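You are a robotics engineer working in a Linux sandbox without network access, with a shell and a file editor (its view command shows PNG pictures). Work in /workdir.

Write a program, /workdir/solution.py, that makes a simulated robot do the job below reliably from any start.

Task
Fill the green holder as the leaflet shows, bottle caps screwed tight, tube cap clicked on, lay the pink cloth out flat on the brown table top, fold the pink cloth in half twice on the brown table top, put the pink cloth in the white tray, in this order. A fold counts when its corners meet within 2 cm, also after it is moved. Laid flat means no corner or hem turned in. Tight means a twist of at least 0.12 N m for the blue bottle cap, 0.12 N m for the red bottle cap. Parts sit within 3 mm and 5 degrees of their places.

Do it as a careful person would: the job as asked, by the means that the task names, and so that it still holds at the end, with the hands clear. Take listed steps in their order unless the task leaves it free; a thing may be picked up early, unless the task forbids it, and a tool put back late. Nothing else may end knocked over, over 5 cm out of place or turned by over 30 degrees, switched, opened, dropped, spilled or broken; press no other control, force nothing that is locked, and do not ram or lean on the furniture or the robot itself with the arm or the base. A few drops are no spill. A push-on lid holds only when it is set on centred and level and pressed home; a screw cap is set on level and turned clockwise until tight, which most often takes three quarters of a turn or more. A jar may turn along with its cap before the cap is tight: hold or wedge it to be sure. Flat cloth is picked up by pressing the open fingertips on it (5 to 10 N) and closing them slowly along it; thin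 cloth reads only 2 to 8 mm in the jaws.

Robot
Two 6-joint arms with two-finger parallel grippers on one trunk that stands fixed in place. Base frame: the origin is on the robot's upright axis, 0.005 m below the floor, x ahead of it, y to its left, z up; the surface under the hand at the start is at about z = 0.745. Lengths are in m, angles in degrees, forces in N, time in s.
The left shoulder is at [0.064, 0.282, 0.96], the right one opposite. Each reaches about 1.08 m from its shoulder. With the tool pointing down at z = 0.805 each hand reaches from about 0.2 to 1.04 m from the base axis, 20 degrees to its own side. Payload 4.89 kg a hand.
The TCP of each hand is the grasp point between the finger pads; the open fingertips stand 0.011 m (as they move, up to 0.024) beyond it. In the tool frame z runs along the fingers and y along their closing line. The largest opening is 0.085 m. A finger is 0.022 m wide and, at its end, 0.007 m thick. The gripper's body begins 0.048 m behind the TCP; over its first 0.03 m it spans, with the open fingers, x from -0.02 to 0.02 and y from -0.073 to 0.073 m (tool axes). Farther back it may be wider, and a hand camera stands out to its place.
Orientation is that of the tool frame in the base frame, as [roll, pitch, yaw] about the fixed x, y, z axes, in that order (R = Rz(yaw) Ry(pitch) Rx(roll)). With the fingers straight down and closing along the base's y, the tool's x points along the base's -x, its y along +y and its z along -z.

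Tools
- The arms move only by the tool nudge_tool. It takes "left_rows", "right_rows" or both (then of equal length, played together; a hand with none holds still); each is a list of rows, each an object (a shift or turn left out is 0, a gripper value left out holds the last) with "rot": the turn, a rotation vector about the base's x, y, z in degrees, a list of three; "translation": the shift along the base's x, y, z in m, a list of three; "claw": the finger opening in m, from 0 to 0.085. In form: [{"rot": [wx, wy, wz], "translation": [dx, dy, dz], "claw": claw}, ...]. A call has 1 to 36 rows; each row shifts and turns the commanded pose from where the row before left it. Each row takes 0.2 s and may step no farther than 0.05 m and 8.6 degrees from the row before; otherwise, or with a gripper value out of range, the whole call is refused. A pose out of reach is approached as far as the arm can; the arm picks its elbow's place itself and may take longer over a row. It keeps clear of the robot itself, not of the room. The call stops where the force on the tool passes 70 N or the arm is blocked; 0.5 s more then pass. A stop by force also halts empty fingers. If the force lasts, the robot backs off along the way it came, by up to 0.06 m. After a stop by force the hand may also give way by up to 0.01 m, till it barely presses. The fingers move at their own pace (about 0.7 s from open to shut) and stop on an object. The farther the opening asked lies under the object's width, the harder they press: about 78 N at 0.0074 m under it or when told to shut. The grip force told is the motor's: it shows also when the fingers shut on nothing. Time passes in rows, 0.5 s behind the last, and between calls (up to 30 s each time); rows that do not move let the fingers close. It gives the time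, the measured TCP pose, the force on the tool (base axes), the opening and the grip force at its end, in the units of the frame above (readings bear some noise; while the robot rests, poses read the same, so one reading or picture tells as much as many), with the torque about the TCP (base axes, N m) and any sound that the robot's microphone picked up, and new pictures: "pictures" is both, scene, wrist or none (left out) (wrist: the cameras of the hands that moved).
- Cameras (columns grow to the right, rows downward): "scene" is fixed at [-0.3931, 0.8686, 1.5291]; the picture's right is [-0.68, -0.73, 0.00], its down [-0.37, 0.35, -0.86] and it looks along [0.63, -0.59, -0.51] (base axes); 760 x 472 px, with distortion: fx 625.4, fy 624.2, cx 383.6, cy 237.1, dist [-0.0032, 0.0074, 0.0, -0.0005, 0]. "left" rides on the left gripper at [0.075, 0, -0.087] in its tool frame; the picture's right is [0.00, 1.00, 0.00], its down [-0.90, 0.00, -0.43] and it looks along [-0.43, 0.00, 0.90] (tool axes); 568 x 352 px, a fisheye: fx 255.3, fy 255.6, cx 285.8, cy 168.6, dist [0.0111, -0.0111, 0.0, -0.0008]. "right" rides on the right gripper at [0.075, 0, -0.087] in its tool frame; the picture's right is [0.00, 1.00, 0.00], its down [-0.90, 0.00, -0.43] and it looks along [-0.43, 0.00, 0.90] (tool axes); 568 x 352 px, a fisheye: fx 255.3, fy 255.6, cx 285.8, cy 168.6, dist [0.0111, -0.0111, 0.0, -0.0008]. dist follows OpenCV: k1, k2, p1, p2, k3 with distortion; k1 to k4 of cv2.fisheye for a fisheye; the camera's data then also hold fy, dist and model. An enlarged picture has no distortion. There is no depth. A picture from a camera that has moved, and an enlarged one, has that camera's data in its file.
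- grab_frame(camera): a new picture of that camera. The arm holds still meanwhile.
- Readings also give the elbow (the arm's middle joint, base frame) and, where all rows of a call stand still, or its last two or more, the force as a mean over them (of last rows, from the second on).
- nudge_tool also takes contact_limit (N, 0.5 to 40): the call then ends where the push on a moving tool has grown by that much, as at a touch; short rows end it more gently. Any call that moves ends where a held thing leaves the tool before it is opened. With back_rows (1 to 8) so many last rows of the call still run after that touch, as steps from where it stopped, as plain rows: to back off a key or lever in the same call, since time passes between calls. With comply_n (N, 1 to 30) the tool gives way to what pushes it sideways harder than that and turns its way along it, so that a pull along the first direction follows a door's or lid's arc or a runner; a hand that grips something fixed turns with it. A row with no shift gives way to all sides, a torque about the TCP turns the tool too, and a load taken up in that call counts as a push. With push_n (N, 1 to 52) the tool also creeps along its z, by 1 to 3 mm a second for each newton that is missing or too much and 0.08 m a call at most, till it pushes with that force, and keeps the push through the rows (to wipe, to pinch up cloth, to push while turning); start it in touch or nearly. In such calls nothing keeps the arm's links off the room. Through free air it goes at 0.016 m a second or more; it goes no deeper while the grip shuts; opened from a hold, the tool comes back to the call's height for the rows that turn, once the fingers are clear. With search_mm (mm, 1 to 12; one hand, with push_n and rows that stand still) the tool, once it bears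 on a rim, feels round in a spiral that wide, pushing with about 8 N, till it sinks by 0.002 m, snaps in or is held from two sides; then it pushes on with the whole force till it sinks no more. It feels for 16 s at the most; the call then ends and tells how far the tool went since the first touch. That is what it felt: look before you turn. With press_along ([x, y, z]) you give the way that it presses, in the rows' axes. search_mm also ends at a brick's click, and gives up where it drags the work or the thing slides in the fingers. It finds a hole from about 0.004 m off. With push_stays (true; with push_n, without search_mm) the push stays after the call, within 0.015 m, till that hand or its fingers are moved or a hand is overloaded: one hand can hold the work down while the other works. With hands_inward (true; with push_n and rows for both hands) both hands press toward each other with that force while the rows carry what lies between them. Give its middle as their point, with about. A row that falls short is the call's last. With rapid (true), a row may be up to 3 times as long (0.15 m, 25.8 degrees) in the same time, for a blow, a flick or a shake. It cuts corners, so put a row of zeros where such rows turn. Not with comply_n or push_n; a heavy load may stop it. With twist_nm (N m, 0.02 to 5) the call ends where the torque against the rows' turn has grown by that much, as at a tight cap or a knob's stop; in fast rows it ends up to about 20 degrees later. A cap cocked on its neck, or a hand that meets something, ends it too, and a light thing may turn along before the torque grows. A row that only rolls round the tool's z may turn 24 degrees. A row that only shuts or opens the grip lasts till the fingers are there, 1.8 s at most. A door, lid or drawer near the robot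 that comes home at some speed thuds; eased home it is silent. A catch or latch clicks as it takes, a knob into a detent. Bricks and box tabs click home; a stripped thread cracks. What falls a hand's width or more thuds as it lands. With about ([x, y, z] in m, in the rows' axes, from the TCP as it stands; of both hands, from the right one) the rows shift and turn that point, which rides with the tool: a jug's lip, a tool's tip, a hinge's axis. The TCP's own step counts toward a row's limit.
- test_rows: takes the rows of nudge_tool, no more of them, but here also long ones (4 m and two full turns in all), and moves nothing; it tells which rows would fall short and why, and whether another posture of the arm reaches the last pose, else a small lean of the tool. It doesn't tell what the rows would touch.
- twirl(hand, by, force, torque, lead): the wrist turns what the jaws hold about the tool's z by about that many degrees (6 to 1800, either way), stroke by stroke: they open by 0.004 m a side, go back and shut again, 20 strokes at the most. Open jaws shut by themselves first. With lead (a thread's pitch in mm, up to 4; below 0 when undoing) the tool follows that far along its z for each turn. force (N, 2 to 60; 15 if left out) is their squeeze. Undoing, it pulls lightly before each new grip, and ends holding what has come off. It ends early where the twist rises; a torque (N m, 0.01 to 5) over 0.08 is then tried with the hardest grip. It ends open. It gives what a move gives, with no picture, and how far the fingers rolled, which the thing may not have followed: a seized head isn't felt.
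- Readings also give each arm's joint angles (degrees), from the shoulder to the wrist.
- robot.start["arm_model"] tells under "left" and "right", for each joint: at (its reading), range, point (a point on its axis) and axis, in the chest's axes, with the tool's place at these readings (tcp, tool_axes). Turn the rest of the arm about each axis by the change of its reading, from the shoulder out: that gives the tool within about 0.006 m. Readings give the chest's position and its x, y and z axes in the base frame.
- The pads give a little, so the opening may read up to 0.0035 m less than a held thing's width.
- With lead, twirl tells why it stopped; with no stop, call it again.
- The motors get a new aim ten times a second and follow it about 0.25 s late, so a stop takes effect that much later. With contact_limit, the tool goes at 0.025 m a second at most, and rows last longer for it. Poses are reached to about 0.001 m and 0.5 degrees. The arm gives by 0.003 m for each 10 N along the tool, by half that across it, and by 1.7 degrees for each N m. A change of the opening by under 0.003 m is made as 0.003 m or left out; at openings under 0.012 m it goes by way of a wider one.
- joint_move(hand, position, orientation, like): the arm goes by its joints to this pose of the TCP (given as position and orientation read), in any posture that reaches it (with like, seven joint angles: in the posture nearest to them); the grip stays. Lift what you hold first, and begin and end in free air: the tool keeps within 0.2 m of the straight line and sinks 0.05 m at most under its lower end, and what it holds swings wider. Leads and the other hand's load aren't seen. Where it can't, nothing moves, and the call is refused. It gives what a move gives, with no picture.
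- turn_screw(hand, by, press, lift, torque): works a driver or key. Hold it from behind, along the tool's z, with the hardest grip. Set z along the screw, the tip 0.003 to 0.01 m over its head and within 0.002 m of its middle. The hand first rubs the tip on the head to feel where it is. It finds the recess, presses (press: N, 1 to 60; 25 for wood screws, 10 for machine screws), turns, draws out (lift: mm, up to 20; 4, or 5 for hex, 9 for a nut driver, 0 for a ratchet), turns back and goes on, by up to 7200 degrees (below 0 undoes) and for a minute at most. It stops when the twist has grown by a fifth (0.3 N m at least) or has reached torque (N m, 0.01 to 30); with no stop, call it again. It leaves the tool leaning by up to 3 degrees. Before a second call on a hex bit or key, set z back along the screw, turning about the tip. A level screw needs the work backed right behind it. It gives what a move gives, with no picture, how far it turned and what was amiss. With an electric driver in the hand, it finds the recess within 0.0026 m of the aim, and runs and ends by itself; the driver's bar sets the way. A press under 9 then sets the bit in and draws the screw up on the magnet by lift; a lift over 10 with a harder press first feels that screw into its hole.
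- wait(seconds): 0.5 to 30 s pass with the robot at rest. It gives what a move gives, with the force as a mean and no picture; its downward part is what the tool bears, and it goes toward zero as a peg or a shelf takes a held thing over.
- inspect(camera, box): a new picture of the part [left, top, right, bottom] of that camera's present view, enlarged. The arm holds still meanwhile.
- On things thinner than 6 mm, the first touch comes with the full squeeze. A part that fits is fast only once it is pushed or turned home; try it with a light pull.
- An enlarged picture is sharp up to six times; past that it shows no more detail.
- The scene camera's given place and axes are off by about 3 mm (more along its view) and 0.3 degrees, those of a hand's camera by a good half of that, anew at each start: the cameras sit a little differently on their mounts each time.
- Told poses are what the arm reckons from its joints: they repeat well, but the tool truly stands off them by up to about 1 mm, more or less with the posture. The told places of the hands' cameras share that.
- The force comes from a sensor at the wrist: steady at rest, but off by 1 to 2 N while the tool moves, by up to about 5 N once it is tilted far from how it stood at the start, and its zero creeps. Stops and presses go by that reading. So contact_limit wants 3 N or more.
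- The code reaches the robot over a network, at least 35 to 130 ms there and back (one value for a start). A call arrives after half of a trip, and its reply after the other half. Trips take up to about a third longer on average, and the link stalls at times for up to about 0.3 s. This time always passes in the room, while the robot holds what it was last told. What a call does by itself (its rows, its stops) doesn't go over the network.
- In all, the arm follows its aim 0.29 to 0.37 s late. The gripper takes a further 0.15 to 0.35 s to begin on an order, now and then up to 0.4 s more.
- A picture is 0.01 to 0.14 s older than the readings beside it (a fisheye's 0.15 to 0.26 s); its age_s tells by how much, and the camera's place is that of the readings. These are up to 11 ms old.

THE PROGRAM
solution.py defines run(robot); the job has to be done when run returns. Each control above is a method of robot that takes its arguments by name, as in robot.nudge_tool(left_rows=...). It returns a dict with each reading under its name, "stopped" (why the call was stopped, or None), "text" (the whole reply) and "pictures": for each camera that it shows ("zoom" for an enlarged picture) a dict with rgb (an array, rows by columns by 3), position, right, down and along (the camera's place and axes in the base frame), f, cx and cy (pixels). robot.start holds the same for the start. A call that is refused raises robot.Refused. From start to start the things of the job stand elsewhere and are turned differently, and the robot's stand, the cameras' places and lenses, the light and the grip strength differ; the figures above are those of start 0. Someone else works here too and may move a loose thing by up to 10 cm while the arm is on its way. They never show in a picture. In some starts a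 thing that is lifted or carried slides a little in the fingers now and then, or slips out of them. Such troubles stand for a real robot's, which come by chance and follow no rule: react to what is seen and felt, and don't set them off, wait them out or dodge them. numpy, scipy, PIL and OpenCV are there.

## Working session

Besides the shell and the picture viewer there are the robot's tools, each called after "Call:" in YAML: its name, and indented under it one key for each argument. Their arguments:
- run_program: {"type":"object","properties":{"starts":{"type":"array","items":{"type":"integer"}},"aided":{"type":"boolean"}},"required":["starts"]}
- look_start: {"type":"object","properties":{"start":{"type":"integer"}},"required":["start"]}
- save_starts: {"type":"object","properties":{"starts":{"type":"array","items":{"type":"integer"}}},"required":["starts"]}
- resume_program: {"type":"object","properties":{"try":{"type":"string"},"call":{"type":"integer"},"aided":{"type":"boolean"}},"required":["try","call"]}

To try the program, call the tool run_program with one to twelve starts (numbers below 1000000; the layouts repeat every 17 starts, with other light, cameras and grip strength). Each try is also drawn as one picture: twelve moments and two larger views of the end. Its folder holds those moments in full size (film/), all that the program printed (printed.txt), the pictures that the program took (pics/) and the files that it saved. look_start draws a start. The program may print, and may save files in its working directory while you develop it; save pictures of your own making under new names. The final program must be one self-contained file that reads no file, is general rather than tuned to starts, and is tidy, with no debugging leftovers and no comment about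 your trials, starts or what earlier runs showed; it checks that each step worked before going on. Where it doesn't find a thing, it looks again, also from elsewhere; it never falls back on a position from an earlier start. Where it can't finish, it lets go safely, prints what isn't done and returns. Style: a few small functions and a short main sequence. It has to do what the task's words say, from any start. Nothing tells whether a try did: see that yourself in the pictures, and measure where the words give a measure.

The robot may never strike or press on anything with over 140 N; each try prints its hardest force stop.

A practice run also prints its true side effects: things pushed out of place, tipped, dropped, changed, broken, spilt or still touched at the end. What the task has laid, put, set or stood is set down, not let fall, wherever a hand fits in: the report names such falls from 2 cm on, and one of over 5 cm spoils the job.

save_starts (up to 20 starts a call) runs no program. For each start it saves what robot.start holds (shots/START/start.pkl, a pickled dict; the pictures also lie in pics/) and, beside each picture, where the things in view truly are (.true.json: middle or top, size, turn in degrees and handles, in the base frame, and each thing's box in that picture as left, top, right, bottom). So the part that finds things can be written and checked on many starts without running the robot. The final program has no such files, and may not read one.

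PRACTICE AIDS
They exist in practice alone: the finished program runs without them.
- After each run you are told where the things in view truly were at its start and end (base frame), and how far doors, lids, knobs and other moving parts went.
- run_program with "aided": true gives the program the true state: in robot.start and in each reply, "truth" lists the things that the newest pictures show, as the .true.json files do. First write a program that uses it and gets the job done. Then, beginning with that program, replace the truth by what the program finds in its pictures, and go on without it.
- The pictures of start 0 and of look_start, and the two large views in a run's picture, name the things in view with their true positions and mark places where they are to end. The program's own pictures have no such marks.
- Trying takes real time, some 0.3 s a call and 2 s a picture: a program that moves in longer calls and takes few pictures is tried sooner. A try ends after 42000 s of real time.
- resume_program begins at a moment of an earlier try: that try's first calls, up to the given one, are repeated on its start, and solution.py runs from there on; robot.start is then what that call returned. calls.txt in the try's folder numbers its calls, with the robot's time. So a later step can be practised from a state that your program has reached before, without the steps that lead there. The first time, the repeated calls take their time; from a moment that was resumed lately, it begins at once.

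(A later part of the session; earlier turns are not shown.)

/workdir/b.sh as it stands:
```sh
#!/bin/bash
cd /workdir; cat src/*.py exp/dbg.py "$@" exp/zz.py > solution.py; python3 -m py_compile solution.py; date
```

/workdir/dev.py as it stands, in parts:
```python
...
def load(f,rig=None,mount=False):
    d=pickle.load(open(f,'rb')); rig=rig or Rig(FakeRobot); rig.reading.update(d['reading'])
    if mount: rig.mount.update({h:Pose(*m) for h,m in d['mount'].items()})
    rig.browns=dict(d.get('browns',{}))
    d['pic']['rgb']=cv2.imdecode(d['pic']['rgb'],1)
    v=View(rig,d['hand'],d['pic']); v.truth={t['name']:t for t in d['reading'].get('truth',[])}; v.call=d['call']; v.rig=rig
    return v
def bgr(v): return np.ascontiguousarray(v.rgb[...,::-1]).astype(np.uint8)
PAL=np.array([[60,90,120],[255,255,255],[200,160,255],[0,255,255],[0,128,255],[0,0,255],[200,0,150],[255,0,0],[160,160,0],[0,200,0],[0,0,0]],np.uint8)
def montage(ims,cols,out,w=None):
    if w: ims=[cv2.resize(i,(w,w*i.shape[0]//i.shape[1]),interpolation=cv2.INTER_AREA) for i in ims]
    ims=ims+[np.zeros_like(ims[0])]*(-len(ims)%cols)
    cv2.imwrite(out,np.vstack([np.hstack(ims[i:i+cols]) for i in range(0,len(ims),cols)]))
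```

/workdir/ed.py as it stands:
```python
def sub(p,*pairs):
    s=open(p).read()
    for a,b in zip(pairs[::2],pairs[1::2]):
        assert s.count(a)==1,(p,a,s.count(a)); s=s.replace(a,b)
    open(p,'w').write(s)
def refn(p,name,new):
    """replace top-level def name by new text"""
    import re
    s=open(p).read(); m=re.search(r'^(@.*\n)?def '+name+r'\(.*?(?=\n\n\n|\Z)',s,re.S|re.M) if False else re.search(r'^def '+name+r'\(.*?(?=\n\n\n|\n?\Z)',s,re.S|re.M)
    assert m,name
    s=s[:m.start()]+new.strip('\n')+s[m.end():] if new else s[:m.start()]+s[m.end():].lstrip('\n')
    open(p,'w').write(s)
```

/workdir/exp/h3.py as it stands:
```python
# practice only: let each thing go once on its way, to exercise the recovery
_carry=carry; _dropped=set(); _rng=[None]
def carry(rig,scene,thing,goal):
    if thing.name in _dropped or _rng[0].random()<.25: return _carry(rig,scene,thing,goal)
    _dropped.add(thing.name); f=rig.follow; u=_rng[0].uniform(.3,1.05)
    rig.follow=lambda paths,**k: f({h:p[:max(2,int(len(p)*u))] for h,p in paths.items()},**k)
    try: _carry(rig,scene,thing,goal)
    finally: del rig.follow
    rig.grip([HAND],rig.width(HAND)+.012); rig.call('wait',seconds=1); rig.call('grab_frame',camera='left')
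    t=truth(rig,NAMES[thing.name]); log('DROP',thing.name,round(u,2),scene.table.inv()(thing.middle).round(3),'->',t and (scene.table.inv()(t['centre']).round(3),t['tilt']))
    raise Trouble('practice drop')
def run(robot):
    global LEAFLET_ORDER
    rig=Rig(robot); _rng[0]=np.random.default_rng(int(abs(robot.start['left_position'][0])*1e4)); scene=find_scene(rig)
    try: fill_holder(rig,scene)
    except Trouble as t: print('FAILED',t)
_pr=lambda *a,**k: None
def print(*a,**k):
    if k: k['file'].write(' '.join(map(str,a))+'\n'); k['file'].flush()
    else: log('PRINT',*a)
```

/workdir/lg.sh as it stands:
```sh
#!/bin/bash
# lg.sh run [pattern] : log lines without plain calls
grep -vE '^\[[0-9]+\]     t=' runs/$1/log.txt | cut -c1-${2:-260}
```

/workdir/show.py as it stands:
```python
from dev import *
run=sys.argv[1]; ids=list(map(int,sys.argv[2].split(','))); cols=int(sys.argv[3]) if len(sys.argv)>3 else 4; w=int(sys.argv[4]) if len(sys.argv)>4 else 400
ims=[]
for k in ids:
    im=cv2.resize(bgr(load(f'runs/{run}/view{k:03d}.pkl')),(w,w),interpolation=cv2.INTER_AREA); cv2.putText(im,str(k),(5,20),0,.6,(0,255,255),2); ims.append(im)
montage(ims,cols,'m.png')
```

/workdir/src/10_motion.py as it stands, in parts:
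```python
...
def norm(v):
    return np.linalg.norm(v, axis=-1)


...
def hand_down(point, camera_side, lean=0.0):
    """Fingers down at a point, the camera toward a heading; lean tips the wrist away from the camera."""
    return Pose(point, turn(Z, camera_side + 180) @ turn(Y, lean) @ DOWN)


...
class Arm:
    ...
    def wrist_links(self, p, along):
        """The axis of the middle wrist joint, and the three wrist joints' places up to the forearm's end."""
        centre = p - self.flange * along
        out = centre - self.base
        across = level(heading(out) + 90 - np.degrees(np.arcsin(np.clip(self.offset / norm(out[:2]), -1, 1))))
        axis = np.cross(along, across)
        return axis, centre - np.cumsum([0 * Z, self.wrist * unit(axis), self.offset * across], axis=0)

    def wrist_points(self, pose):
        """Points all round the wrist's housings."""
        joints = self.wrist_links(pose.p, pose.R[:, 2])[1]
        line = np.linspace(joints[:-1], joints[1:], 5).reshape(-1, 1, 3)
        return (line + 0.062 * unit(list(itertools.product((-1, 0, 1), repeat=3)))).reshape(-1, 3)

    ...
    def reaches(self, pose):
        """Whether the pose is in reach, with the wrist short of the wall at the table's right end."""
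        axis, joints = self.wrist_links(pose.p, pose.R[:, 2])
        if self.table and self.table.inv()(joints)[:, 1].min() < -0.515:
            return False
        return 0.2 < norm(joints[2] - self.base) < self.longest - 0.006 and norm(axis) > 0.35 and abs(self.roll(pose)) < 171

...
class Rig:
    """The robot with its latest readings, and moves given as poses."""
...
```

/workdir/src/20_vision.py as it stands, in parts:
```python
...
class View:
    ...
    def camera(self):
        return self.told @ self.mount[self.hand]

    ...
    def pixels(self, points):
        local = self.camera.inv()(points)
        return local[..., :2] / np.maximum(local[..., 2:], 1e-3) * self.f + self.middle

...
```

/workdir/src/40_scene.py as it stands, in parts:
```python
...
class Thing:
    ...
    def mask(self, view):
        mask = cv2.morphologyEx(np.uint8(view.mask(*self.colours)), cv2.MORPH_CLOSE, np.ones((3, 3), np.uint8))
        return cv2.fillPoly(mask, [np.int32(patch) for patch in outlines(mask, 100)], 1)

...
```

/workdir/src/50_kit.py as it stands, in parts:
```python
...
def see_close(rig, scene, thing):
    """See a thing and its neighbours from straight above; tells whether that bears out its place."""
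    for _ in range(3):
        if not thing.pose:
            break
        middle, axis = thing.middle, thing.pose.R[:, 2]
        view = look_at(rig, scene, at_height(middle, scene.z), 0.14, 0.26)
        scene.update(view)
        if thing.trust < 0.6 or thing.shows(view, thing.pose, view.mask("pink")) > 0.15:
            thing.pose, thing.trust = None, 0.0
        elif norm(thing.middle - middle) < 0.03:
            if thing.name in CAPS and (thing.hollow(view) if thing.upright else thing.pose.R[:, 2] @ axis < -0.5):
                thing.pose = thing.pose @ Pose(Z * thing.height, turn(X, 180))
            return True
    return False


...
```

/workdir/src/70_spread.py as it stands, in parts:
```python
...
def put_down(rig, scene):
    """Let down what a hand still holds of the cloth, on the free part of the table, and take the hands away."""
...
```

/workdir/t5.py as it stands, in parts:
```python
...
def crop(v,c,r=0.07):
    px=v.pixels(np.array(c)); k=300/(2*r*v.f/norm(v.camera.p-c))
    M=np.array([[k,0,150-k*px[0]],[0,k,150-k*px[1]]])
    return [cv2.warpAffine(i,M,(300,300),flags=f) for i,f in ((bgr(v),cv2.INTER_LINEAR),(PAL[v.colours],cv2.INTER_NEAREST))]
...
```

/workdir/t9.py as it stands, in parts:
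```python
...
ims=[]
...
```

```bash
cd /workdir && cat > crop.py <<'E'
from dev import *
# crop.py RUN view:x,y,z ... -> rgb and classes round a point
run=sys.argv[1]; ims=[]; ims2=[]
for a in sys.argv[2:]:
    k,p=a.split(':'); p=np.array(list(map(float,p.split(',')))); r=p[3] if len(p)>3 else .03; p=p[:3]
    v=load(f'runs/{run}/view{int(k):03d}.pkl',mount=True); u=v.pixels(p); s=r*v.f/norm(p-v.camera.p)
    M=np.array([[150/s,0,150-u[0]*150/s],[0,150/s,150-u[1]*150/s]])
    ims.append(cv2.warpAffine(bgr(v),M,(300,300))); ims2.append(cv2.warpAffine(PAL[v.colours],M,(300,300),flags=cv2.INTER_NEAREST))
montage(ims+ims2,len(ims),'m.png')
E
python3 crop.py 060_start16 22:.759,.298,.761 24:.759,.298,.761 39:.647,.191,.761
```

```text
(no output)
```

View /workdir/m.png

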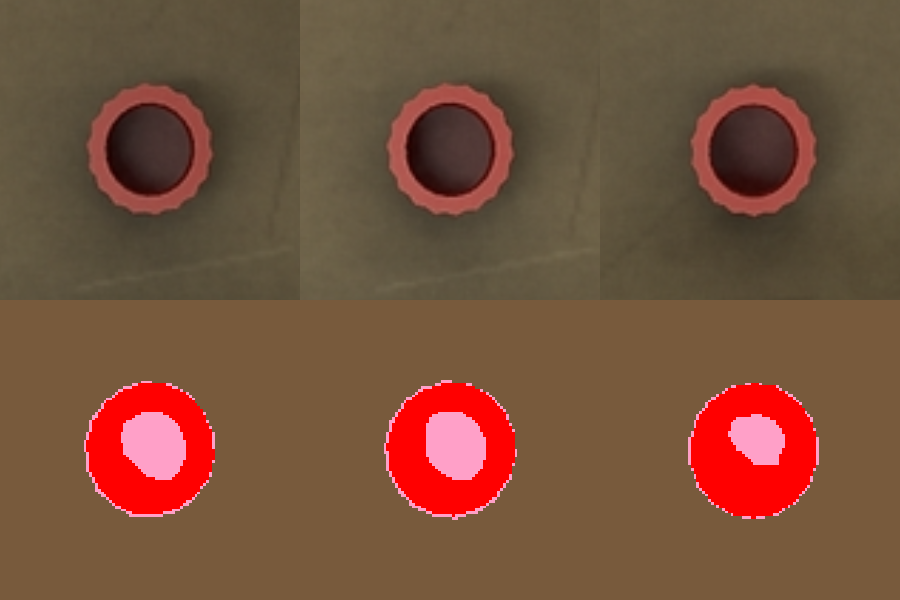

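```bash
cd /workdir && python3 - <<'E'
from ed import *
sub('src/50_kit.py','view.mask("pink")) > 0.15','view.mask("pink") > thing.mask(view)) > 0.15')
sub('exp/h3.py',"    except Trouble as t: print('FAILED',t)\n","    except Trouble as t: print('FAILED',t)\n    put_down(rig,scene)\n")
E
cat > ds.sh <<'E'
#!/bin/bash
for d in runs/$1*; do r=${d#runs/}; echo "== $r"; ./lg.sh $r 200 | grep -E "DROP|PRINT|>> (seek|unc|drag|plan)|ASKEW|CRASH|Error" | grep -v 'practice drop' | sed -E 's/DROP (.*) [01]\.[0-9]+ \[.*-> \(array\(/DROP \1 /; s/Trying again: //; s/ z\[/ [/; s/ yaw[-0-9.]*//; s/>> plan_aside/ASIDE/' | cut -c1-130 | awk '/DROP/{printf "\n  "} {printf "%s ; ", $0} END{print ""}'; done
E
chmod +x ds.sh; ./b.sh exp/k0.py exp/c0.py exp/h1.py exp/h3.py
```

```text
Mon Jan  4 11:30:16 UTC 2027
```

Call:
run_program:
  starts: [16,8,0,1,12,6]
  aided: true

```text
start 16: the program ran to its end; ended at 567 s after 310 calls; force stops 0; side effects: none; picture: runs/061_start16/film.png
truly, at the start (base frame, m): cleaner dropper bottle middle [0.761, 0.275, 0.79], turned -137.0 degrees; anti-static dropper bottle middle [0.808, 0.044, 0.79], turned -107.0 degrees; yellow dusting brush middle [0.712, 0.451, 0.756], turned 66.0 degrees; purple swab tube middle [0.656, 0.341, 0.785], turned 130.0 degrees; orange dust blower middle [0.789, 0.5, 0.795], turned -82.0 degrees; teal polishing block middle [0.72, 0.061, 0.775], turned -55.0 degrees; blue bottle cap middle [0.621, 0.415, 0.761], turned 4.0 degrees; red bottle cap middle [0.658, 0.096, 0.761], turned -96.0 degrees; white tube cap middle [0.721, 0.144, 0.757], turned 35.0 degrees; pink cloth middle [0.875, -0.044, 0.767], its own corners [[0.882, 0.018, 0.75], [0.942, -0.072, 0.751], [0.945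, -0.146, 0.75], [0.815, -0.04, 0.75]], 29% lying open; brown table top top [0.915, -0.018, 0.75], turned -88.0 degrees; tray top [0.778, -0.353, 0.753], turned -88.0 degrees; white tray middle [0.778, -0.353, 0.759], turned -88.0 degrees
truly, at the end (base frame, m): cleaner dropper bottle middle [0.84, 0.392, 0.794], turned -89.0 degrees; anti-static dropper bottle middle [0.842, 0.346, 0.794], turned 92.0 degrees; yellow dusting brush middle [0.712, 0.451, 0.756], turned 66.0 degrees; purple swab tube middle [0.656, 0.341, 0.785], turned 130.0 degrees; orange dust blower middle [0.789, 0.5, 0.795], turned -82.0 degrees; teal polishing block middle [0.72, 0.061, 0.775], turned -55.0 degrees; blue bottle cap middle [0.84, 0.392, 0.827], turned 77.0 degrees; red bottle cap middle [0.792, 0.617, 0.761], turned 77.0 degrees; white tube cap middle [0.721, 0.144, 0.757], turned 35.0 degrees; pink cloth middle [0.785, -0.282, 0.775], its own corners [[0.792, -0.224, 0.792], [0.874, -0.244, 0.776], [0.751, -0.187, 0.75], [0.666, -0.274, 0.779]], 22% lying open; brown table top top [0.915, -0.018, 0.75], turned -88.0 degrees; tray top [0.778, -0.353, 0.753], turned -88.0 degrees; white tray middle [0.778, -0.353, 0.759], turned -88.0 degrees

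start 8: the program ran to its end; ended at 790 s after 401 calls; force stops 0; side effects: wk swabs on the floor; picture: runs/061_start8/film.png
truly, at the start (base frame, m): cleaner dropper bottle middle [0.732, 0.073, 0.774], turned -70.0 degrees; anti-static dropper bottle middle [0.767, 0.514, 0.774], turned -53.0 degrees; yellow dusting brush middle [0.629, 0.345, 0.74], turned 110.0 degrees; purple swab tube middle [0.772, 0.32, 0.769], turned 56.0 degrees; orange dust blower middle [0.867, 0.063, 0.779], turned -68.0 degrees; teal polishing block middle [0.673, 0.159, 0.759], turned 173.0 degrees; blue bottle cap middle [0.818, 0.45, 0.745], turned -14.0 degrees; red bottle cap middle [0.72, 0.384, 0.745], turned -108.0 degrees; white tube cap middle [0.751, 0.208, 0.741], turned 5.0 degrees; pink cloth middle [0.871, -0.081, 0.751], its own corners [[0.851, -0.015, 0.734], [0.938, -0.081, 0.738], [0.973, -0.178, 0.734], [0.787, -0.093, 0.734]], 32% lying open; tray top [0.822, -0.358, 0.737], turned -87.0 degrees; white tray middle [0.822, -0.358, 0.743], turned -87.0 degrees
truly, at the end (base frame, m): cleaner dropper bottle middle [0.871, 0.389, 0.778], turned -89.0 degrees; anti-static dropper bottle middle [0.874, 0.343, 0.778], turned 92.0 degrees; yellow dusting brush middle [0.876, 0.31, 0.795], turned -57.0 degrees; purple swab tube middle [0.354, 0.148, 0.004], turned 133.0 degrees; orange dust blower middle [0.867, 0.063, 0.779], turned -68.0 degrees; teal polishing block middle [0.673, 0.159, 0.759], turned 173.0 degrees; blue bottle cap middle [0.871, 0.389, 0.811], turned 70.0 degrees; red bottle cap middle [0.874, 0.343, 0.811], turned -10.0 degrees; white tube cap middle [0.751, 0.208, 0.741], turned 5.0 degrees; pink cloth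 middle [0.852, -0.261, 0.763], its own corners [[0.883, -0.283, 0.765], [0.972, -0.217, 0.734], [0.86, -0.199, 0.749], [0.837, -0.196, 0.767]], 18% lying open; brown table top top [0.953, -0.02, 0.733], turned -87.0 degrees; tray top [0.822, -0.358, 0.737], turned -87.0 degrees; white tray middle [0.822, -0.358, 0.743], turned -87.0 degrees

start 0: the program ran to its end; ended at 570 s after 235 calls; force stops 0; side effects: none; picture: runs/061_start0/film.png
truly, at the start (base frame, m): cleaner dropper bottle middle [0.561, 0.352, 0.786], turned 115.0 degrees; anti-static dropper bottle middle [0.578, 0.288, 0.786], turned 144.0 degrees; yellow dusting brush middle [0.502, 0.246, 0.752], turned 94.0 degrees; purple swab tube middle [0.445, 0.389, 0.781], turned -179.0 degrees; orange dust blower middle [0.478, 0.055, 0.791], turned 39.0 degrees; teal polishing block middle [0.612, 0.113, 0.771], turned -70.0 degrees; blue bottle cap middle [0.64, 0.057, 0.757], turned 42.0 degrees; red bottle cap middle [0.622, 0.224, 0.757], turned -147.0 degrees; white tube cap middle [0.551, 0.164, 0.753], turned -112.0 degrees; pink cloth middle [0.674, -0.115, 0.762], its own corners [[0.675, -0.05, 0.746], [0.745, -0.127, 0.746], [0.755, -0.22, 0.746], [0.593, -0.125, 0.746]], 31% lying open; brown table top top [0.764, -0.073, 0.745], turned -85.0 degrees; tray top [0.644, -0.415, 0.749], turned -85.0 degrees; white tray middle [0.644, -0.415, 0.755], turned -85.0 degrees; wiping kit leaflet middle [0.933, 0.184, 0.878], turned -72.0 degrees
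truly, at the end (base frame, m): cleaner dropper bottle middle [0.668, 0.333, 0.79], turned 93.0 degrees; anti-static dropper bottle middle [0.672, 0.287, 0.79], turned 96.0 degrees; yellow dusting brush middle [0.633, 0.272, 0.752], turned 7.0 degrees; purple swab tube middle [0.445, 0.389, 0.781], turned -179.0 degrees; orange dust blower middle [0.478, 0.055, 0.791], turned 39.0 degrees; teal polishing block middle [0.611, 0.113, 0.771], turned -68.0 degrees; blue bottle cap middle [0.668, 0.333, 0.823], turned -135.0 degrees; red bottle cap middle [0.672, 0.287, 0.823], turned 130.0 degrees; white tube cap middle [0.551, 0.164, 0.753], turned -112.0 degrees; pink cloth middle [0.674, -0.115, 0.762], its own corners [[0.675, -0.05, 0.746], [0.745, -0.127, 0.746], [0.755, -0.22, 0.746], [0.593, -0.125, 0.746]], 31% lying open; brown table top top [0.764, -0.073, 0.745], turned -85.0 degrees; tray top [0.644, -0.415, 0.749], turned -85.0 degrees; white tray middle [0.644, -0.415, 0.755], turned -85.0 degrees

start 1: the program ran to its end; ended at 1066 s after 441 calls; force stops 0; side effects: pressed on wiping table with the arm or base; picture: runs/061_start1/film.png
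truly, at the start (base frame, m): cleaner dropper bottle middle [0.771, 0.395, 0.785], turned 53.0 degrees; anti-static dropper bottle middle [0.764, 0.035, 0.785], turned 130.0 degrees; yellow dusting brush middle [0.66, 0.276, 0.752], turned 93.0 degrees; purple swab tube middle [0.85, 0.028, 0.781], turned 88.0 degrees; orange dust blower middle [0.682, -0.021, 0.791], turned 74.0 degrees; teal polishing block middle [0.735, 0.113, 0.771], turned -5.0 degrees; blue bottle cap middle [0.801, 0.093, 0.756], turned -146.0 degrees; red bottle cap middle [0.761, -0.029, 0.756], turned -161.0 degrees; white tube cap middle [0.759, 0.241, 0.753], turned -67.0 degrees; pink cloth middle [0.83, -0.057, 0.762], its own corners [[0.853, 0.005, 0.746], [0.889, -0.086, 0.746], [0.856, -0.187, 0.746], [0.777, -0.021, 0.768]], 30% lying open; brown table top top [0.911, -0.059, 0.745], turned -88.0 degrees; tray top [0.773, -0.394, 0.749], turned -88.0 degrees; white tray middle [0.773, -0.394, 0.755], turned -88.0 degrees
truly, at the end (base frame, m): cleaner dropper bottle middle [0.837, 0.352, 0.789], turned 91.0 degrees; anti-static dropper bottle middle [0.838, 0.306, 0.789], turned 92.0 degrees; yellow dusting brush middle [0.84, 0.272, 0.806], turned 152.0 degrees; purple swab tube middle [0.841, 0.242, 0.785], turned -94.0 degrees; orange dust blower middle [0.682, -0.021, 0.791], turned 74.0 degrees; teal polishing block middle [0.757, 0.177, 0.759], turned 92.0 degrees; blue bottle cap middle [0.837, 0.352, 0.823], turned 79.0 degrees; red bottle cap middle [0.838, 0.306, 0.823], turned -152.0 degrees; white tube cap middle [0.841, 0.242, 0.819], turned -85.0 degrees; pink cloth middle [0.847, -0.084, 0.759], its own corners [[0.851, 0.003, 0.746], [0.888, -0.087,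 0.746], [0.855, -0.186, 0.746], [0.824, -0.159, 0.753]], 20% lying open; brown table top top [0.911, -0.059, 0.745], turned -88.0 degrees; tray top [0.773, -0.394, 0.749], turned -88.0 degrees; white tray middle [0.773, -0.394, 0.755], turned -88.0 degrees

start 12: the program ran to its end; ended at 797 s after 498 calls; force stops 0; side effects: none; picture: runs/061_start12/film.png
truly, at the start (base frame, m): cleaner dropper bottle middle [0.769, 0.109, 0.788], turned -34.0 degrees; anti-static dropper bottle middle [0.75, 0.439, 0.788], turned 174.0 degrees; yellow dusting brush middle [0.568, 0.337, 0.754], turned 75.0 degrees; purple swab tube middle [0.714, 0.111, 0.783], turned 170.0 degrees; orange dust blower middle [0.735, 0.334, 0.793], turned -18.0 degrees; teal polishing block middle [0.599, 0.222, 0.773], turned 3.0 degrees; blue bottle cap middle [0.736, 0.19, 0.759], turned 40.0 degrees; red bottle cap middle [0.656, 0.212, 0.759], turned 46.0 degrees; white tube cap middle [0.661, 0.285, 0.755], turned -150.0 degrees; pink cloth middle [0.787, -0.061, 0.762], its own corners [[0.78, 0.01, 0.748], [0.856, -0.033, 0.748], [0.888, -0.177, 0.748], [0.653, -0.083, 0.748]], 39% lying open; brown table top top [0.887, -0.047, 0.747], turned -87.0 degrees; tray top [0.754, -0.385, 0.751], turned -87.0 degrees; white tray middle [0.754, -0.385, 0.757], turned -87.0 degrees
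truly, at the end (base frame, m): cleaner dropper bottle middle [0.805, 0.362, 0.792], turned 93.0 degrees; anti-static dropper bottle middle [0.807, 0.317, 0.792], turned 93.0 degrees; yellow dusting brush middle [0.568, 0.337, 0.754], turned 75.0 degrees; purple swab tube middle [0.714, 0.111, 0.783], turned 170.0 degrees; orange dust blower middle [0.735, 0.334, 0.793], turned -18.0 degrees; teal polishing block middle [0.599, 0.222, 0.773], turned 3.0 degrees; blue bottle cap middle [0.805, 0.362, 0.825], turned 171.0 degrees; red bottle cap middle [0.807, 0.317, 0.831], turned -54.0 degrees; white tube cap middle [0.661, 0.285, 0.755], turned -150.0 degrees; pink cloth middle [0.816, -0.339, 0.776], its own corners [[0.927, -0.384, 0.748], [0.837, -0.318, 0.799], [0.88, -0.231, 0.748], [0.801, -0.299, 0.784]], 28% lying open; brown table top top [0.887, -0.047, 0.747], turned -87.0 degrees; tray top [0.754, -0.385, 0.751], turned -87.0 degrees; white tray middle [0.754, -0.385, 0.757], turned -87.0 degrees

start 6: the program ran to its end; ended at 813 s after 360 calls; force stops 0; side effects: none; picture: runs/061_start6/film.png
truly, at the start (base frame, m): cleaner dropper bottle middle [0.67, 0.203, 0.782], turned 97.0 degrees; anti-static dropper bottle middle [0.816, 0.439, 0.782], turned -89.0 degrees; yellow dusting brush middle [0.547, 0.352, 0.749], turned 97.0 degrees; purple swab tube middle [0.564, 0.139, 0.778], turned 50.0 degrees; orange dust blower middle [0.686, 0.34, 0.788], turned -91.0 degrees; teal polishing block middle [0.764, 0.09, 0.768], turned 157.0 degrees; blue bottle cap middle [0.662, 0.407, 0.753], turned 69.0 degrees; red bottle cap middle [0.668, 0.279, 0.753], turned 72.0 degrees; white tube cap middle [0.581,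 0.185, 0.75], turned 121.0 degrees; pink cloth middle [0.791, -0.087, 0.758], its own corners [[0.814, -0.033, 0.742], [0.85, -0.124, 0.742], [0.829, -0.207, 0.742], [0.733, -0.062, 0.744]], 29% lying open; brown table top top [0.805, -0.058, 0.742], turned -96.0 degrees; tray top [0.62, -0.369, 0.746], turned -96.0 degrees; white tray middle [0.62, -0.369, 0.752], turned -96.0 degrees
truly, at the end (base frame, m): cleaner dropper bottle middle [0.791, 0.359, 0.786], turned -96.0 degrees; anti-static dropper bottle middle [0.786, 0.314, 0.786], turned 81.0 degrees; yellow dusting brush middle [0.782, 0.28, 0.803], turned 145.0 degrees; purple swab tube middle [0.779, 0.25, 0.782], turned 136.0 degrees; orange dust blower middle [0.775, 0.209, 0.792], turned 75.0 degrees; teal polishing block middle [0.769, 0.161, 0.772], turned 84.0 degrees; blue bottle cap middle [0.791, 0.359, 0.819], turned -15.0 degrees; red bottle cap middle [0.786, 0.314, 0.819], turned -56.0 degrees; white tube cap middle [0.779, 0.25, 0.816], turned -138.0 degrees; pink cloth middle [0.791, -0.087, 0.758], its own corners [[0.814, -0.033, 0.742], [0.85, -0.124, 0.742], [0.829, -0.207, 0.742], [0.733, -0.062, 0.744]], 29% lying open; tray top [0.62, -0.369, 0.746], turned -96.0 degrees; white tray middle [0.62, -0.369, 0.752], turned -96.0 degrees
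```

```bash
cd /workdir; ./ds.sh 061 | cut -c1-900
```

```text
== 061_start0

  [26] DROP cleaner bottle [-0.095,  0.421,  0.066]), 6) ; [31] ASIDE ; 
  [69] DROP anti-static bottle [-0.192,  0.319,  0.011]), 90) ; [74] ASIDE ; 
  [112] DROP blue cap [-0.108,  0.253,  0.012]), 90) ; [117] ASIDE ; 
  [151] DROP red cap [-0.285,  0.267,  0.012]), 90) ; [158] ASIDE ; 
  [194] DROP brush [-0.1  ,  0.356,  0.007]), 90) ; [199] ASIDE ; [199] >> drag_free ; [199] PRINT the hand has no room to take the brush ; [202] ASIDE ; [202] >> drag_free ; [202] PRINT the hand has no room to take the brush ; [205] ASIDE ; [205] >> drag_free ; [205] PRINT the hand has no room to take the brush ; [208] ASIDE ; [208] >> drag_free ; [208] PRINT the hand has no room to take the brush ; [211] ASIDE ; [211] >> drag_free ; [211] PRINT the hand has no room to take the brush ; [214] ASIDE ; [214] >> drag_free ; [214] PRINT the hand has no room to take the brush ; [217] ASIDE ; [217] >> drag_free ; [217] PRINT the hand has no room to take the brush ; [220] ASIDE ; [220] >> drag_free ; [220] PRINT the hand has no room to take the brush ; [223] ASIDE ; [223] >> drag_free ; [223] PRINT the hand has no room to take the brush ; [226] ASIDE ; [226] >> drag_free ; [226] PRINT the hand 
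== 061_start1

  [46] DROP anti-static bottle [-0.114,  0.193,  0.041]), 0) ; 
  [78] DROP blue cap [-0.137,  0.459,  0.012]), 90) ; [83] ASIDE ; [126] >> seek ; [130] ASKEW red cap v 33 [ 0.7611 -0.02    0.7643] [759.9, -26.6, 754.2] [0.099, -0.193, -0.976] 0.54 ; [130] >> uncover ; [137] PRINT the red cap was not found ; [150] PRINT the hand was stopped on its way: stopped in row 9 (left hand): the held thing left the tool; the commanded pose is now ; [155] ASIDE ; [155] >> drag_free ; [158] PRINT the hand has no room to take the red cap ; [163] ASIDE ; [174] ASIDE ; 
  [210] DROP brush [-0.172,  0.308,  0.008]), 90) ; 
  [244] DROP tube [-0.097,  0.095,  0.012]), 90) ; 
  [290] DROP block [-0.101,  0.2  ,  0.052]), 8) ; [295] ASIDE ; [305] PRINT the hand was stopped on its way: stopped in row 16 (left hand): the arm was blocked (forearm on something outside); th ; [308] ASIDE ; [318] PRINT the hand was stopped on its way: stopped in row 16 (left hand): the arm was blocked (forearm on something outside); th ; [321] ASIDE ; [331] PRINT the hand was stopped on its way: stopped in row 16 (left hand): the arm was blocked (forearm on something outside); th ; [334] ASIDE ; [344] PRINT the hand was stopped on its way: stopped in row 16 (left hand): the arm was blocked (forearm on something outside); th ; [347] ASIDE ; [357] PRINT the hand was stopped on its way: stopped in row 16 (left hand): the arm was blocked (forearm on something outside); th ; [360] ASIDE ; [370] PRINT the hand was stopped on its way: stopped in row 16 (left hand): the arm was blocked (for
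== 061_start12
[41] PRINT the hand was stopped on its way: stopped in row 11 (left hand): the held thing left the tool; the commanded pose is now ; 
  [75] DROP blue cap [-0.086,  0.354,  0.038]), 0) ; [94] >> seek ; [98] ASKEW blue cap v 27 [0.7791 0.3112 0.767 ] [781.5, 303.3, 774.0] [-0.051, -0.121, 0.991] 0.85 ; [98] ASIDE ; 
  [132] DROP red cap [-0.059,  0.368,  0.084]), 0) ; [151] >> seek ; [155] ASKEW red cap v 43 [0.8511 0.2602 0.767 ] None 0.0 ; [159] ASKEW red cap v 45 [0.81   0.3624 0.767 ] None 0.0 ; [163] ASKEW red cap v 47 [0.8065 0.2721 0.767 ] None 0.0 ; [163] >> uncover ; [170] PRINT the red cap was not found ; [189] >> seek ; [193] ASKEW red cap v 58 [0.8096 0.3627 0.767 ] None 0.0 ; [197] ASKEW red cap v 60 [0.851  0.2614 0.767 ] None 0.0 ; [201] ASKEW red cap v 62 [0.8461 0.3098 0.767 ] None 0.0 ; [201] >> uncover ; [208] PRINT the red cap was not found ; [227] >> seek ; [231] ASKEW red cap v 73 [0.8513 0.2606 0.767 ] None 0.0 ; [235] ASKEW red cap v 75 [0.8097 0.3627 0.767 ] None 0.0 ; [239] ASKEW red cap v 77 [0.8058 0.2723 0.767 ] None 0.0 ; [239] >> uncover ; [246] PRINT the red cap was not found ; [263] >> seek ; [267] ASKEW red cap v 87 [0.8104 0.3628 0.767 ] None 0.0 ; [271] ASKEW red 
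== 061_start16

  [26] DROP cleaner bottle [-0.133,  0.297,  0.019]), 90) ; [87] PRINT the hand was stopped on its way: stopped in row 15 (left hand): the held thing left the tool; the commanded pose is now ; [106] >> seek ; [106] >> uncover ; [113] PRINT the red cap was not found ; [130] >> seek ; [130] >> uncover ; [137] PRINT the red cap was not found ; [154] >> seek ; [154] >> uncover ; [161] PRINT the red cap was not found ; [178] >> seek ; [178] >> uncover ; [185] PRINT the red cap was not found ; [202] >> seek ; [202] >> uncover ; [202] PRINT the hands cannot get at the cloth ; [219] >> seek ; [219] >> uncover ; [219] PRINT the hands cannot get at the cloth ; [236] >> seek ; [236] >> uncover ; [236] PRINT the hands cannot get at the cloth ; [253] >> seek ; [253] >> uncover ; [253] PRINT the hands cannot get at the cloth ; [270] >> seek ; [270] >> uncover ; [270] PRINT the hands cannot get at the 
== 061_start6

  [26] DROP cleaner bottle [-0.079,  0.379,  0.067]), 0) ; [45] >> seek ; [49] ASKEW cleaner bottle v 17 [0.7746 0.3214 0.7615] [766.8, 326.9, 769.8] [0.01, -0.002, 1.0] 0.97 ; [49] ASIDE ; 
  [87] DROP anti-static bottle [-0.049,  0.528,  0.016]), 90) ; [92] ASIDE ; [98] PRINT the hand was stopped on its way: stopped in row 12 (left hand): the held thing left the tool; the commanded pose is now ; [103] ASIDE ; [109] PRINT the hand was stopped on its way: stopped in row 9 (left hand): the held thing left the tool; the commanded pose is now ; [114] ASIDE ; 
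  [166] DROP red cap [-0.271,  0.337,  0.012]), 90) ; [173] ASIDE ; [173] >> drag_free ; [176] PRINT the hand has no room to take the red cap ; [179] ASIDE ; 
  [213] DROP brush [-0.128,  0.298,  0.008]), 90) ; 
  [245] DROP tube [-0.112,  0.183,  0.012]), 90) ; [250] ASIDE ; 
  [288] DROP tube cap [-0.155,  0.305,  0.009]), 0) ; 
  [334] DROP blower [-0.155,  0.245,  0.02 ]), 90) ; 
== 061_start8

  [26] DROP cleaner bottle [-0.095,  0.352,  0.067]), 6) ; 
  [58] DROP anti-static bottle [-0.179,  0.339,  0.016]), 90) ; [97] PRINT the red cap is no longer where it was ; 
  [111] DROP red cap [-0.141,  0.433,  0.013]), 0) ; [130] ASIDE ; 
  [139] DROP brush [-0.269,  0.497,  0.008]), 90) ; 
  [171] DROP tube [-0.588,  0.202, -0.728]), 90) ; [190] >> seek ; [190] >> uncover ; [197] PRINT the tube was not found ; [214] >> seek ; [214] >> uncover ; [221] PRINT the tube was not found ; [238] >> seek ; [238] >> uncover ; [245] PRINT the tube was not found ; [262] >> seek ; [262] >> uncover ; [269] PRINT the tube was not found ; [286] >> seek ; [286] >> uncover ; [293] PRINT the tube was not found ; [310] >> seek ; [310] >> uncover ; [310] PRINT the hands cannot get at the cloth ; [327] >> seek ; [327] >> uncover ; [327] PRINT the hands cannot get at the cloth ; [344] >> seek ; [344] >> uncover ; [344] PRINT the hands cannot get at the cloth ; [361] >> seek ; [361] >> uncover ; [361] PRINT the hands cannot get at the cloth ; [378] >> seek ; [378] >> uncover ; [378] PRINT the hands cannot get at the cloth ; [395] >> seek ; [395] >> uncover ; [395] PRINT the hands cannot get at the
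```

```bash
cd /workdir && ls runs/061_start16/film/ && ./lg.sh 061_start16 150 | sed -n '/^\[87\]/,/^\[106\]/p' | head -14; python3 show.py 061_start16 20,21,22,23 4 380; grep -E '^\[30[3-5]\]' runs/061_start1/log.txt | cut -c1-330;  grep -E '^\[295\] PLAN' runs/061_start1/log.txt
```

```text
00_0s.png
01_31s.png
02_53s.png
03_69s.png
04_96s.png
05_126s.png
06_206s.png
07_260s.png
08_332s.png
09_392s.png
10_488s.png
11_567s.png
[87] PRINT Trying again: the hand was stopped on its way: stopped in row 15 (left hand): the held thing left the tool; the commanded pose is now the m
[90]   SCENE v 19 block:0.79 blower:0.15 tube:0.60 brush:0.54L tube c:0.78
[92]   SCENE v 20 block:0.63 blower:0.95 tube:0.98 brush:0.91L tube c:0.66
[94]   SCENE v 21 block:0.99 blower:0.76 tube:0.78 brush:0.73L tube c:1.00
[96]   SCENE v 22 block:0.98 blower:0.61 tube:0.62 brush:0.58L tube c:0.93
[98]   SCENE v 23 block:0.78 blower:0.96 tube:0.98 brush:0.81L tube c:0.92
[100]   SCENE v 24 block:0.63 blower:0.96 tube:0.79 brush:0.87L tube c:0.73
[102]   SCENE v 25 block:0.50 blower:0.96 tube:0.63 brush:0.87L tube c:0.59
[104]   SCENE v 26 block:0.86 blower:0.77 tube:0.50 brush:0.70L tube c:0.90
[106]   SCENE v 27 block:0.99 blower:0.61 tube:0.40 brush:0.56L tube c:0.72
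[303]     t=712.3 w=782 nudge {'contact_limit': 4} l:[0.7695, 0.1822, 0.7717] [179.9, 15.0, 2.7] F[0.1, -0.6, 0.1] T[0.08, 0.08, -0.01] w0.034 g10.5 ['hardest press of base, trunk or arm so far: 46 N', 'stops so far: 1', "stopped in row 8 (left hand): the force on the tool changed by as much as was asked; the commanded pose now 
[304]     t=713.9 w=784 nudge  l:[0.7695, 0.1822, 0.7717] [179.9, 15.0, 2.7] F[0.1, -0.4, -0.9] T[0.07, 0.04, -0.01] w0.0484 g0.1 ['hardest press of base, trunk or arm so far: 46 N', 'stops so far: 1']
[305]     t=715.9 w=785 nudge  l:[0.7797, 0.1821, 0.8084] [179.9, 15.0, 2.7] F[0.2, -0.5, -0.9] T[0.07, 0.07, -0.03] w0.0484 g0.0 ['hardest press of base, trunk or arm so far: 46 N', 'stops so far: 1']
[305] PRINT Trying again: the hand was stopped on its way: stopped in row 16 (left hand): the arm was blocked (forearm on something outside); the commanded pose is now the measured one
[295] PLAN block [734.6, 181.1, 758.2] z[0.999, 0.051, 0.0] yaw2.9 w0.040 o0.058 take [770.2, 182.9, 770.6] z[-0.258, -0.013, -0.966] yaw2.9 0.0254 put [711.9, 169.0, 779.9] z[0.837, 0.483, -0.259] yaw30.0 0.0611 0.3s
```

View /workdir/m.png

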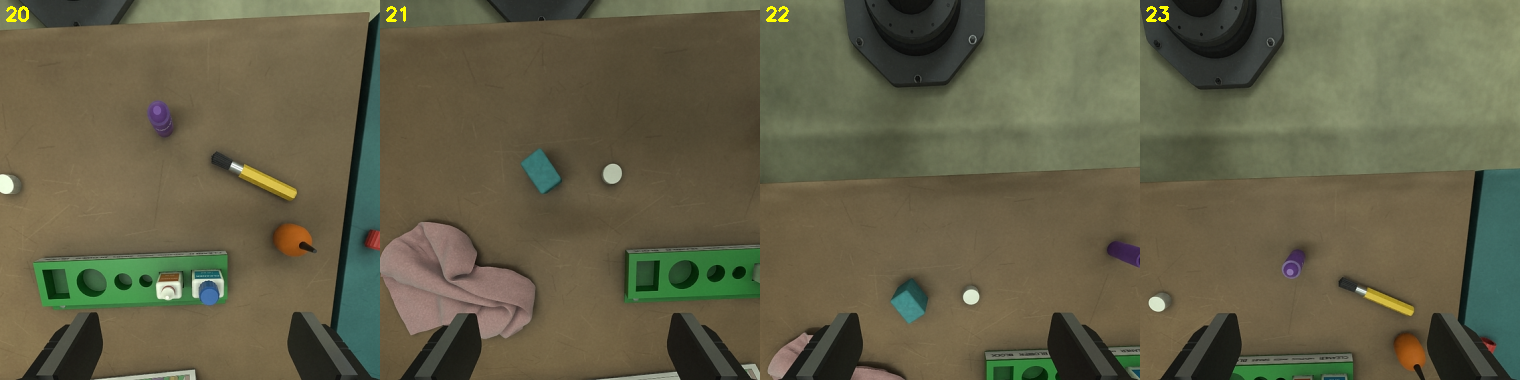

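```bash
cd /workdir && ls shots/0/pics; python3 - <<'E'
from dev import *
ims=[cv2.imread(glob.glob(f'shots/{s}/pics/*scene.png')[0]) for s in (0,1,2,3,4,5,6,8,16)]
montage(ims,3,'m.png',500)
E
```

```text
000_left.json
000_left.png
000_left.true.json
000_right.json
000_right.png
000_right.true.json
000_scene.json
000_scene.png
000_scene.true.json
```

View /workdir/m.png

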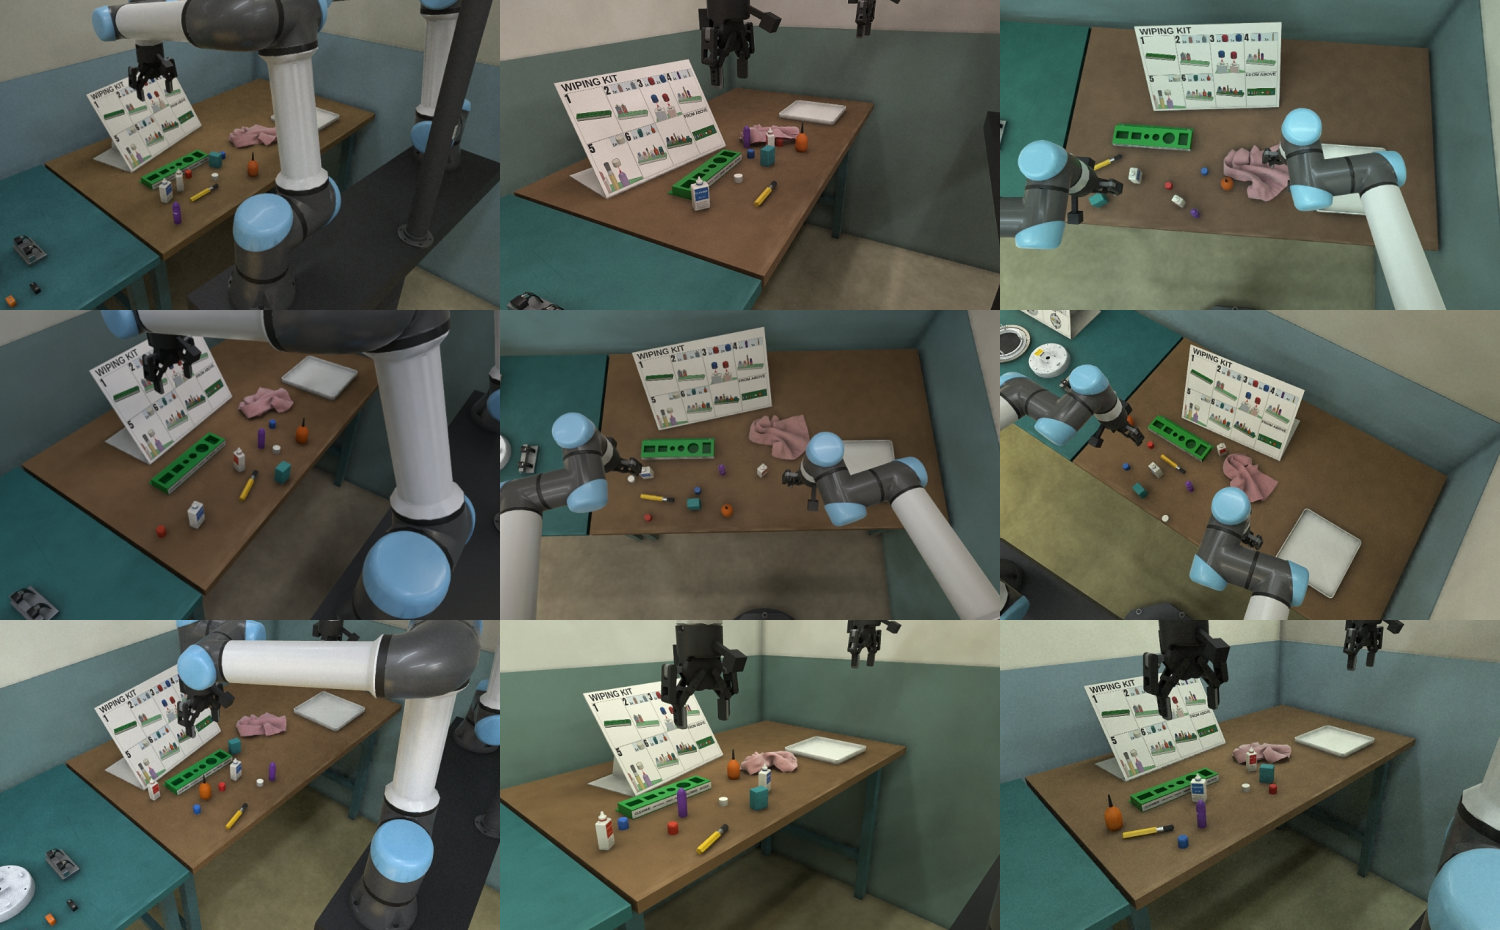

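```bash
cd /workdir && grep -E '^\[30[0-2]\]' runs/061_start1/log.txt | cut -c1-330; grep TABLE runs/061_start{0,1}/log.txt; python3 - <<'E'
from dev import *
rig=Rig(FakeRobot); a=rig.arm['left']
for side in (30,210):
  for lean in (75,-75):
    t=hand_down([.7119,.169,.7799+.02],side,lean)
    if t.R[0,2]>0: print(t.R[:,2],a.reaches(t),a.wrist_links(t.p,t.R[:,2])[1],a.wrist_points(t)[:,2].min())
E
```

```text
[300]     t=702.3 w=771 nudge  l:[0.7692, 0.1826, 0.7717] [-179.9, 14.9, 3.2] F[-0.2, -1.0, 1.0] T[0.14, 0.01, -0.03] w0.034 g10.4 
[301]     t=706.2 w=776 nudge  l:[0.7113, 0.1684, 0.8222] [-173.0, -72.7, 22.6] F[-2.1, -1.1, -1.3] T[0.03, -0.23, -0.07] w0.034 g10.1 ['the left forearm leant on something, up to 64 N', 'hardest press of base, trunk or arm so far: 46 N', 'stops so far: 1', 'stopped in row 16 (left hand): the arm was blocked (forearm on somethin
[302]     t=710.0 w=780 nudge  l:[0.7697, 0.1832, 0.7898] [-179.7, 15.2, 3.3] F[-0.1, -0.6, 0.0] T[0.09, -0.02, -0.01] w0.034 g11.0 ['the left forearm leant on something, up to 22 N', 'hardest press of base, trunk or arm so far: 46 N', 'stops so far: 1']
runs/061_start0/log.txt:[11] TABLE [0.76251, -0.07413, 0.74536] 4.89 mount [-0.0005, 0.00045, -0.00125]
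runs/061_start1/log.txt:[11] TABLE [0.91049, -0.05868, 0.74426] 1.91 mount [0.00045, 0.00141, -0.00069]
[ 0.8365  0.483  -0.2588] True [[0.5094 0.0521 0.8625]
 [0.4706 0.071  0.7723]
 [0.5293 0.1915 0.7723]] 0.7103346531410504
[ 0.8365  0.483  -0.2588] True [[0.5094 0.0521 0.8625]
 [0.4706 0.071  0.7723]
 [0.5293 0.1915 0.7723]] 0.7103346531410502
```

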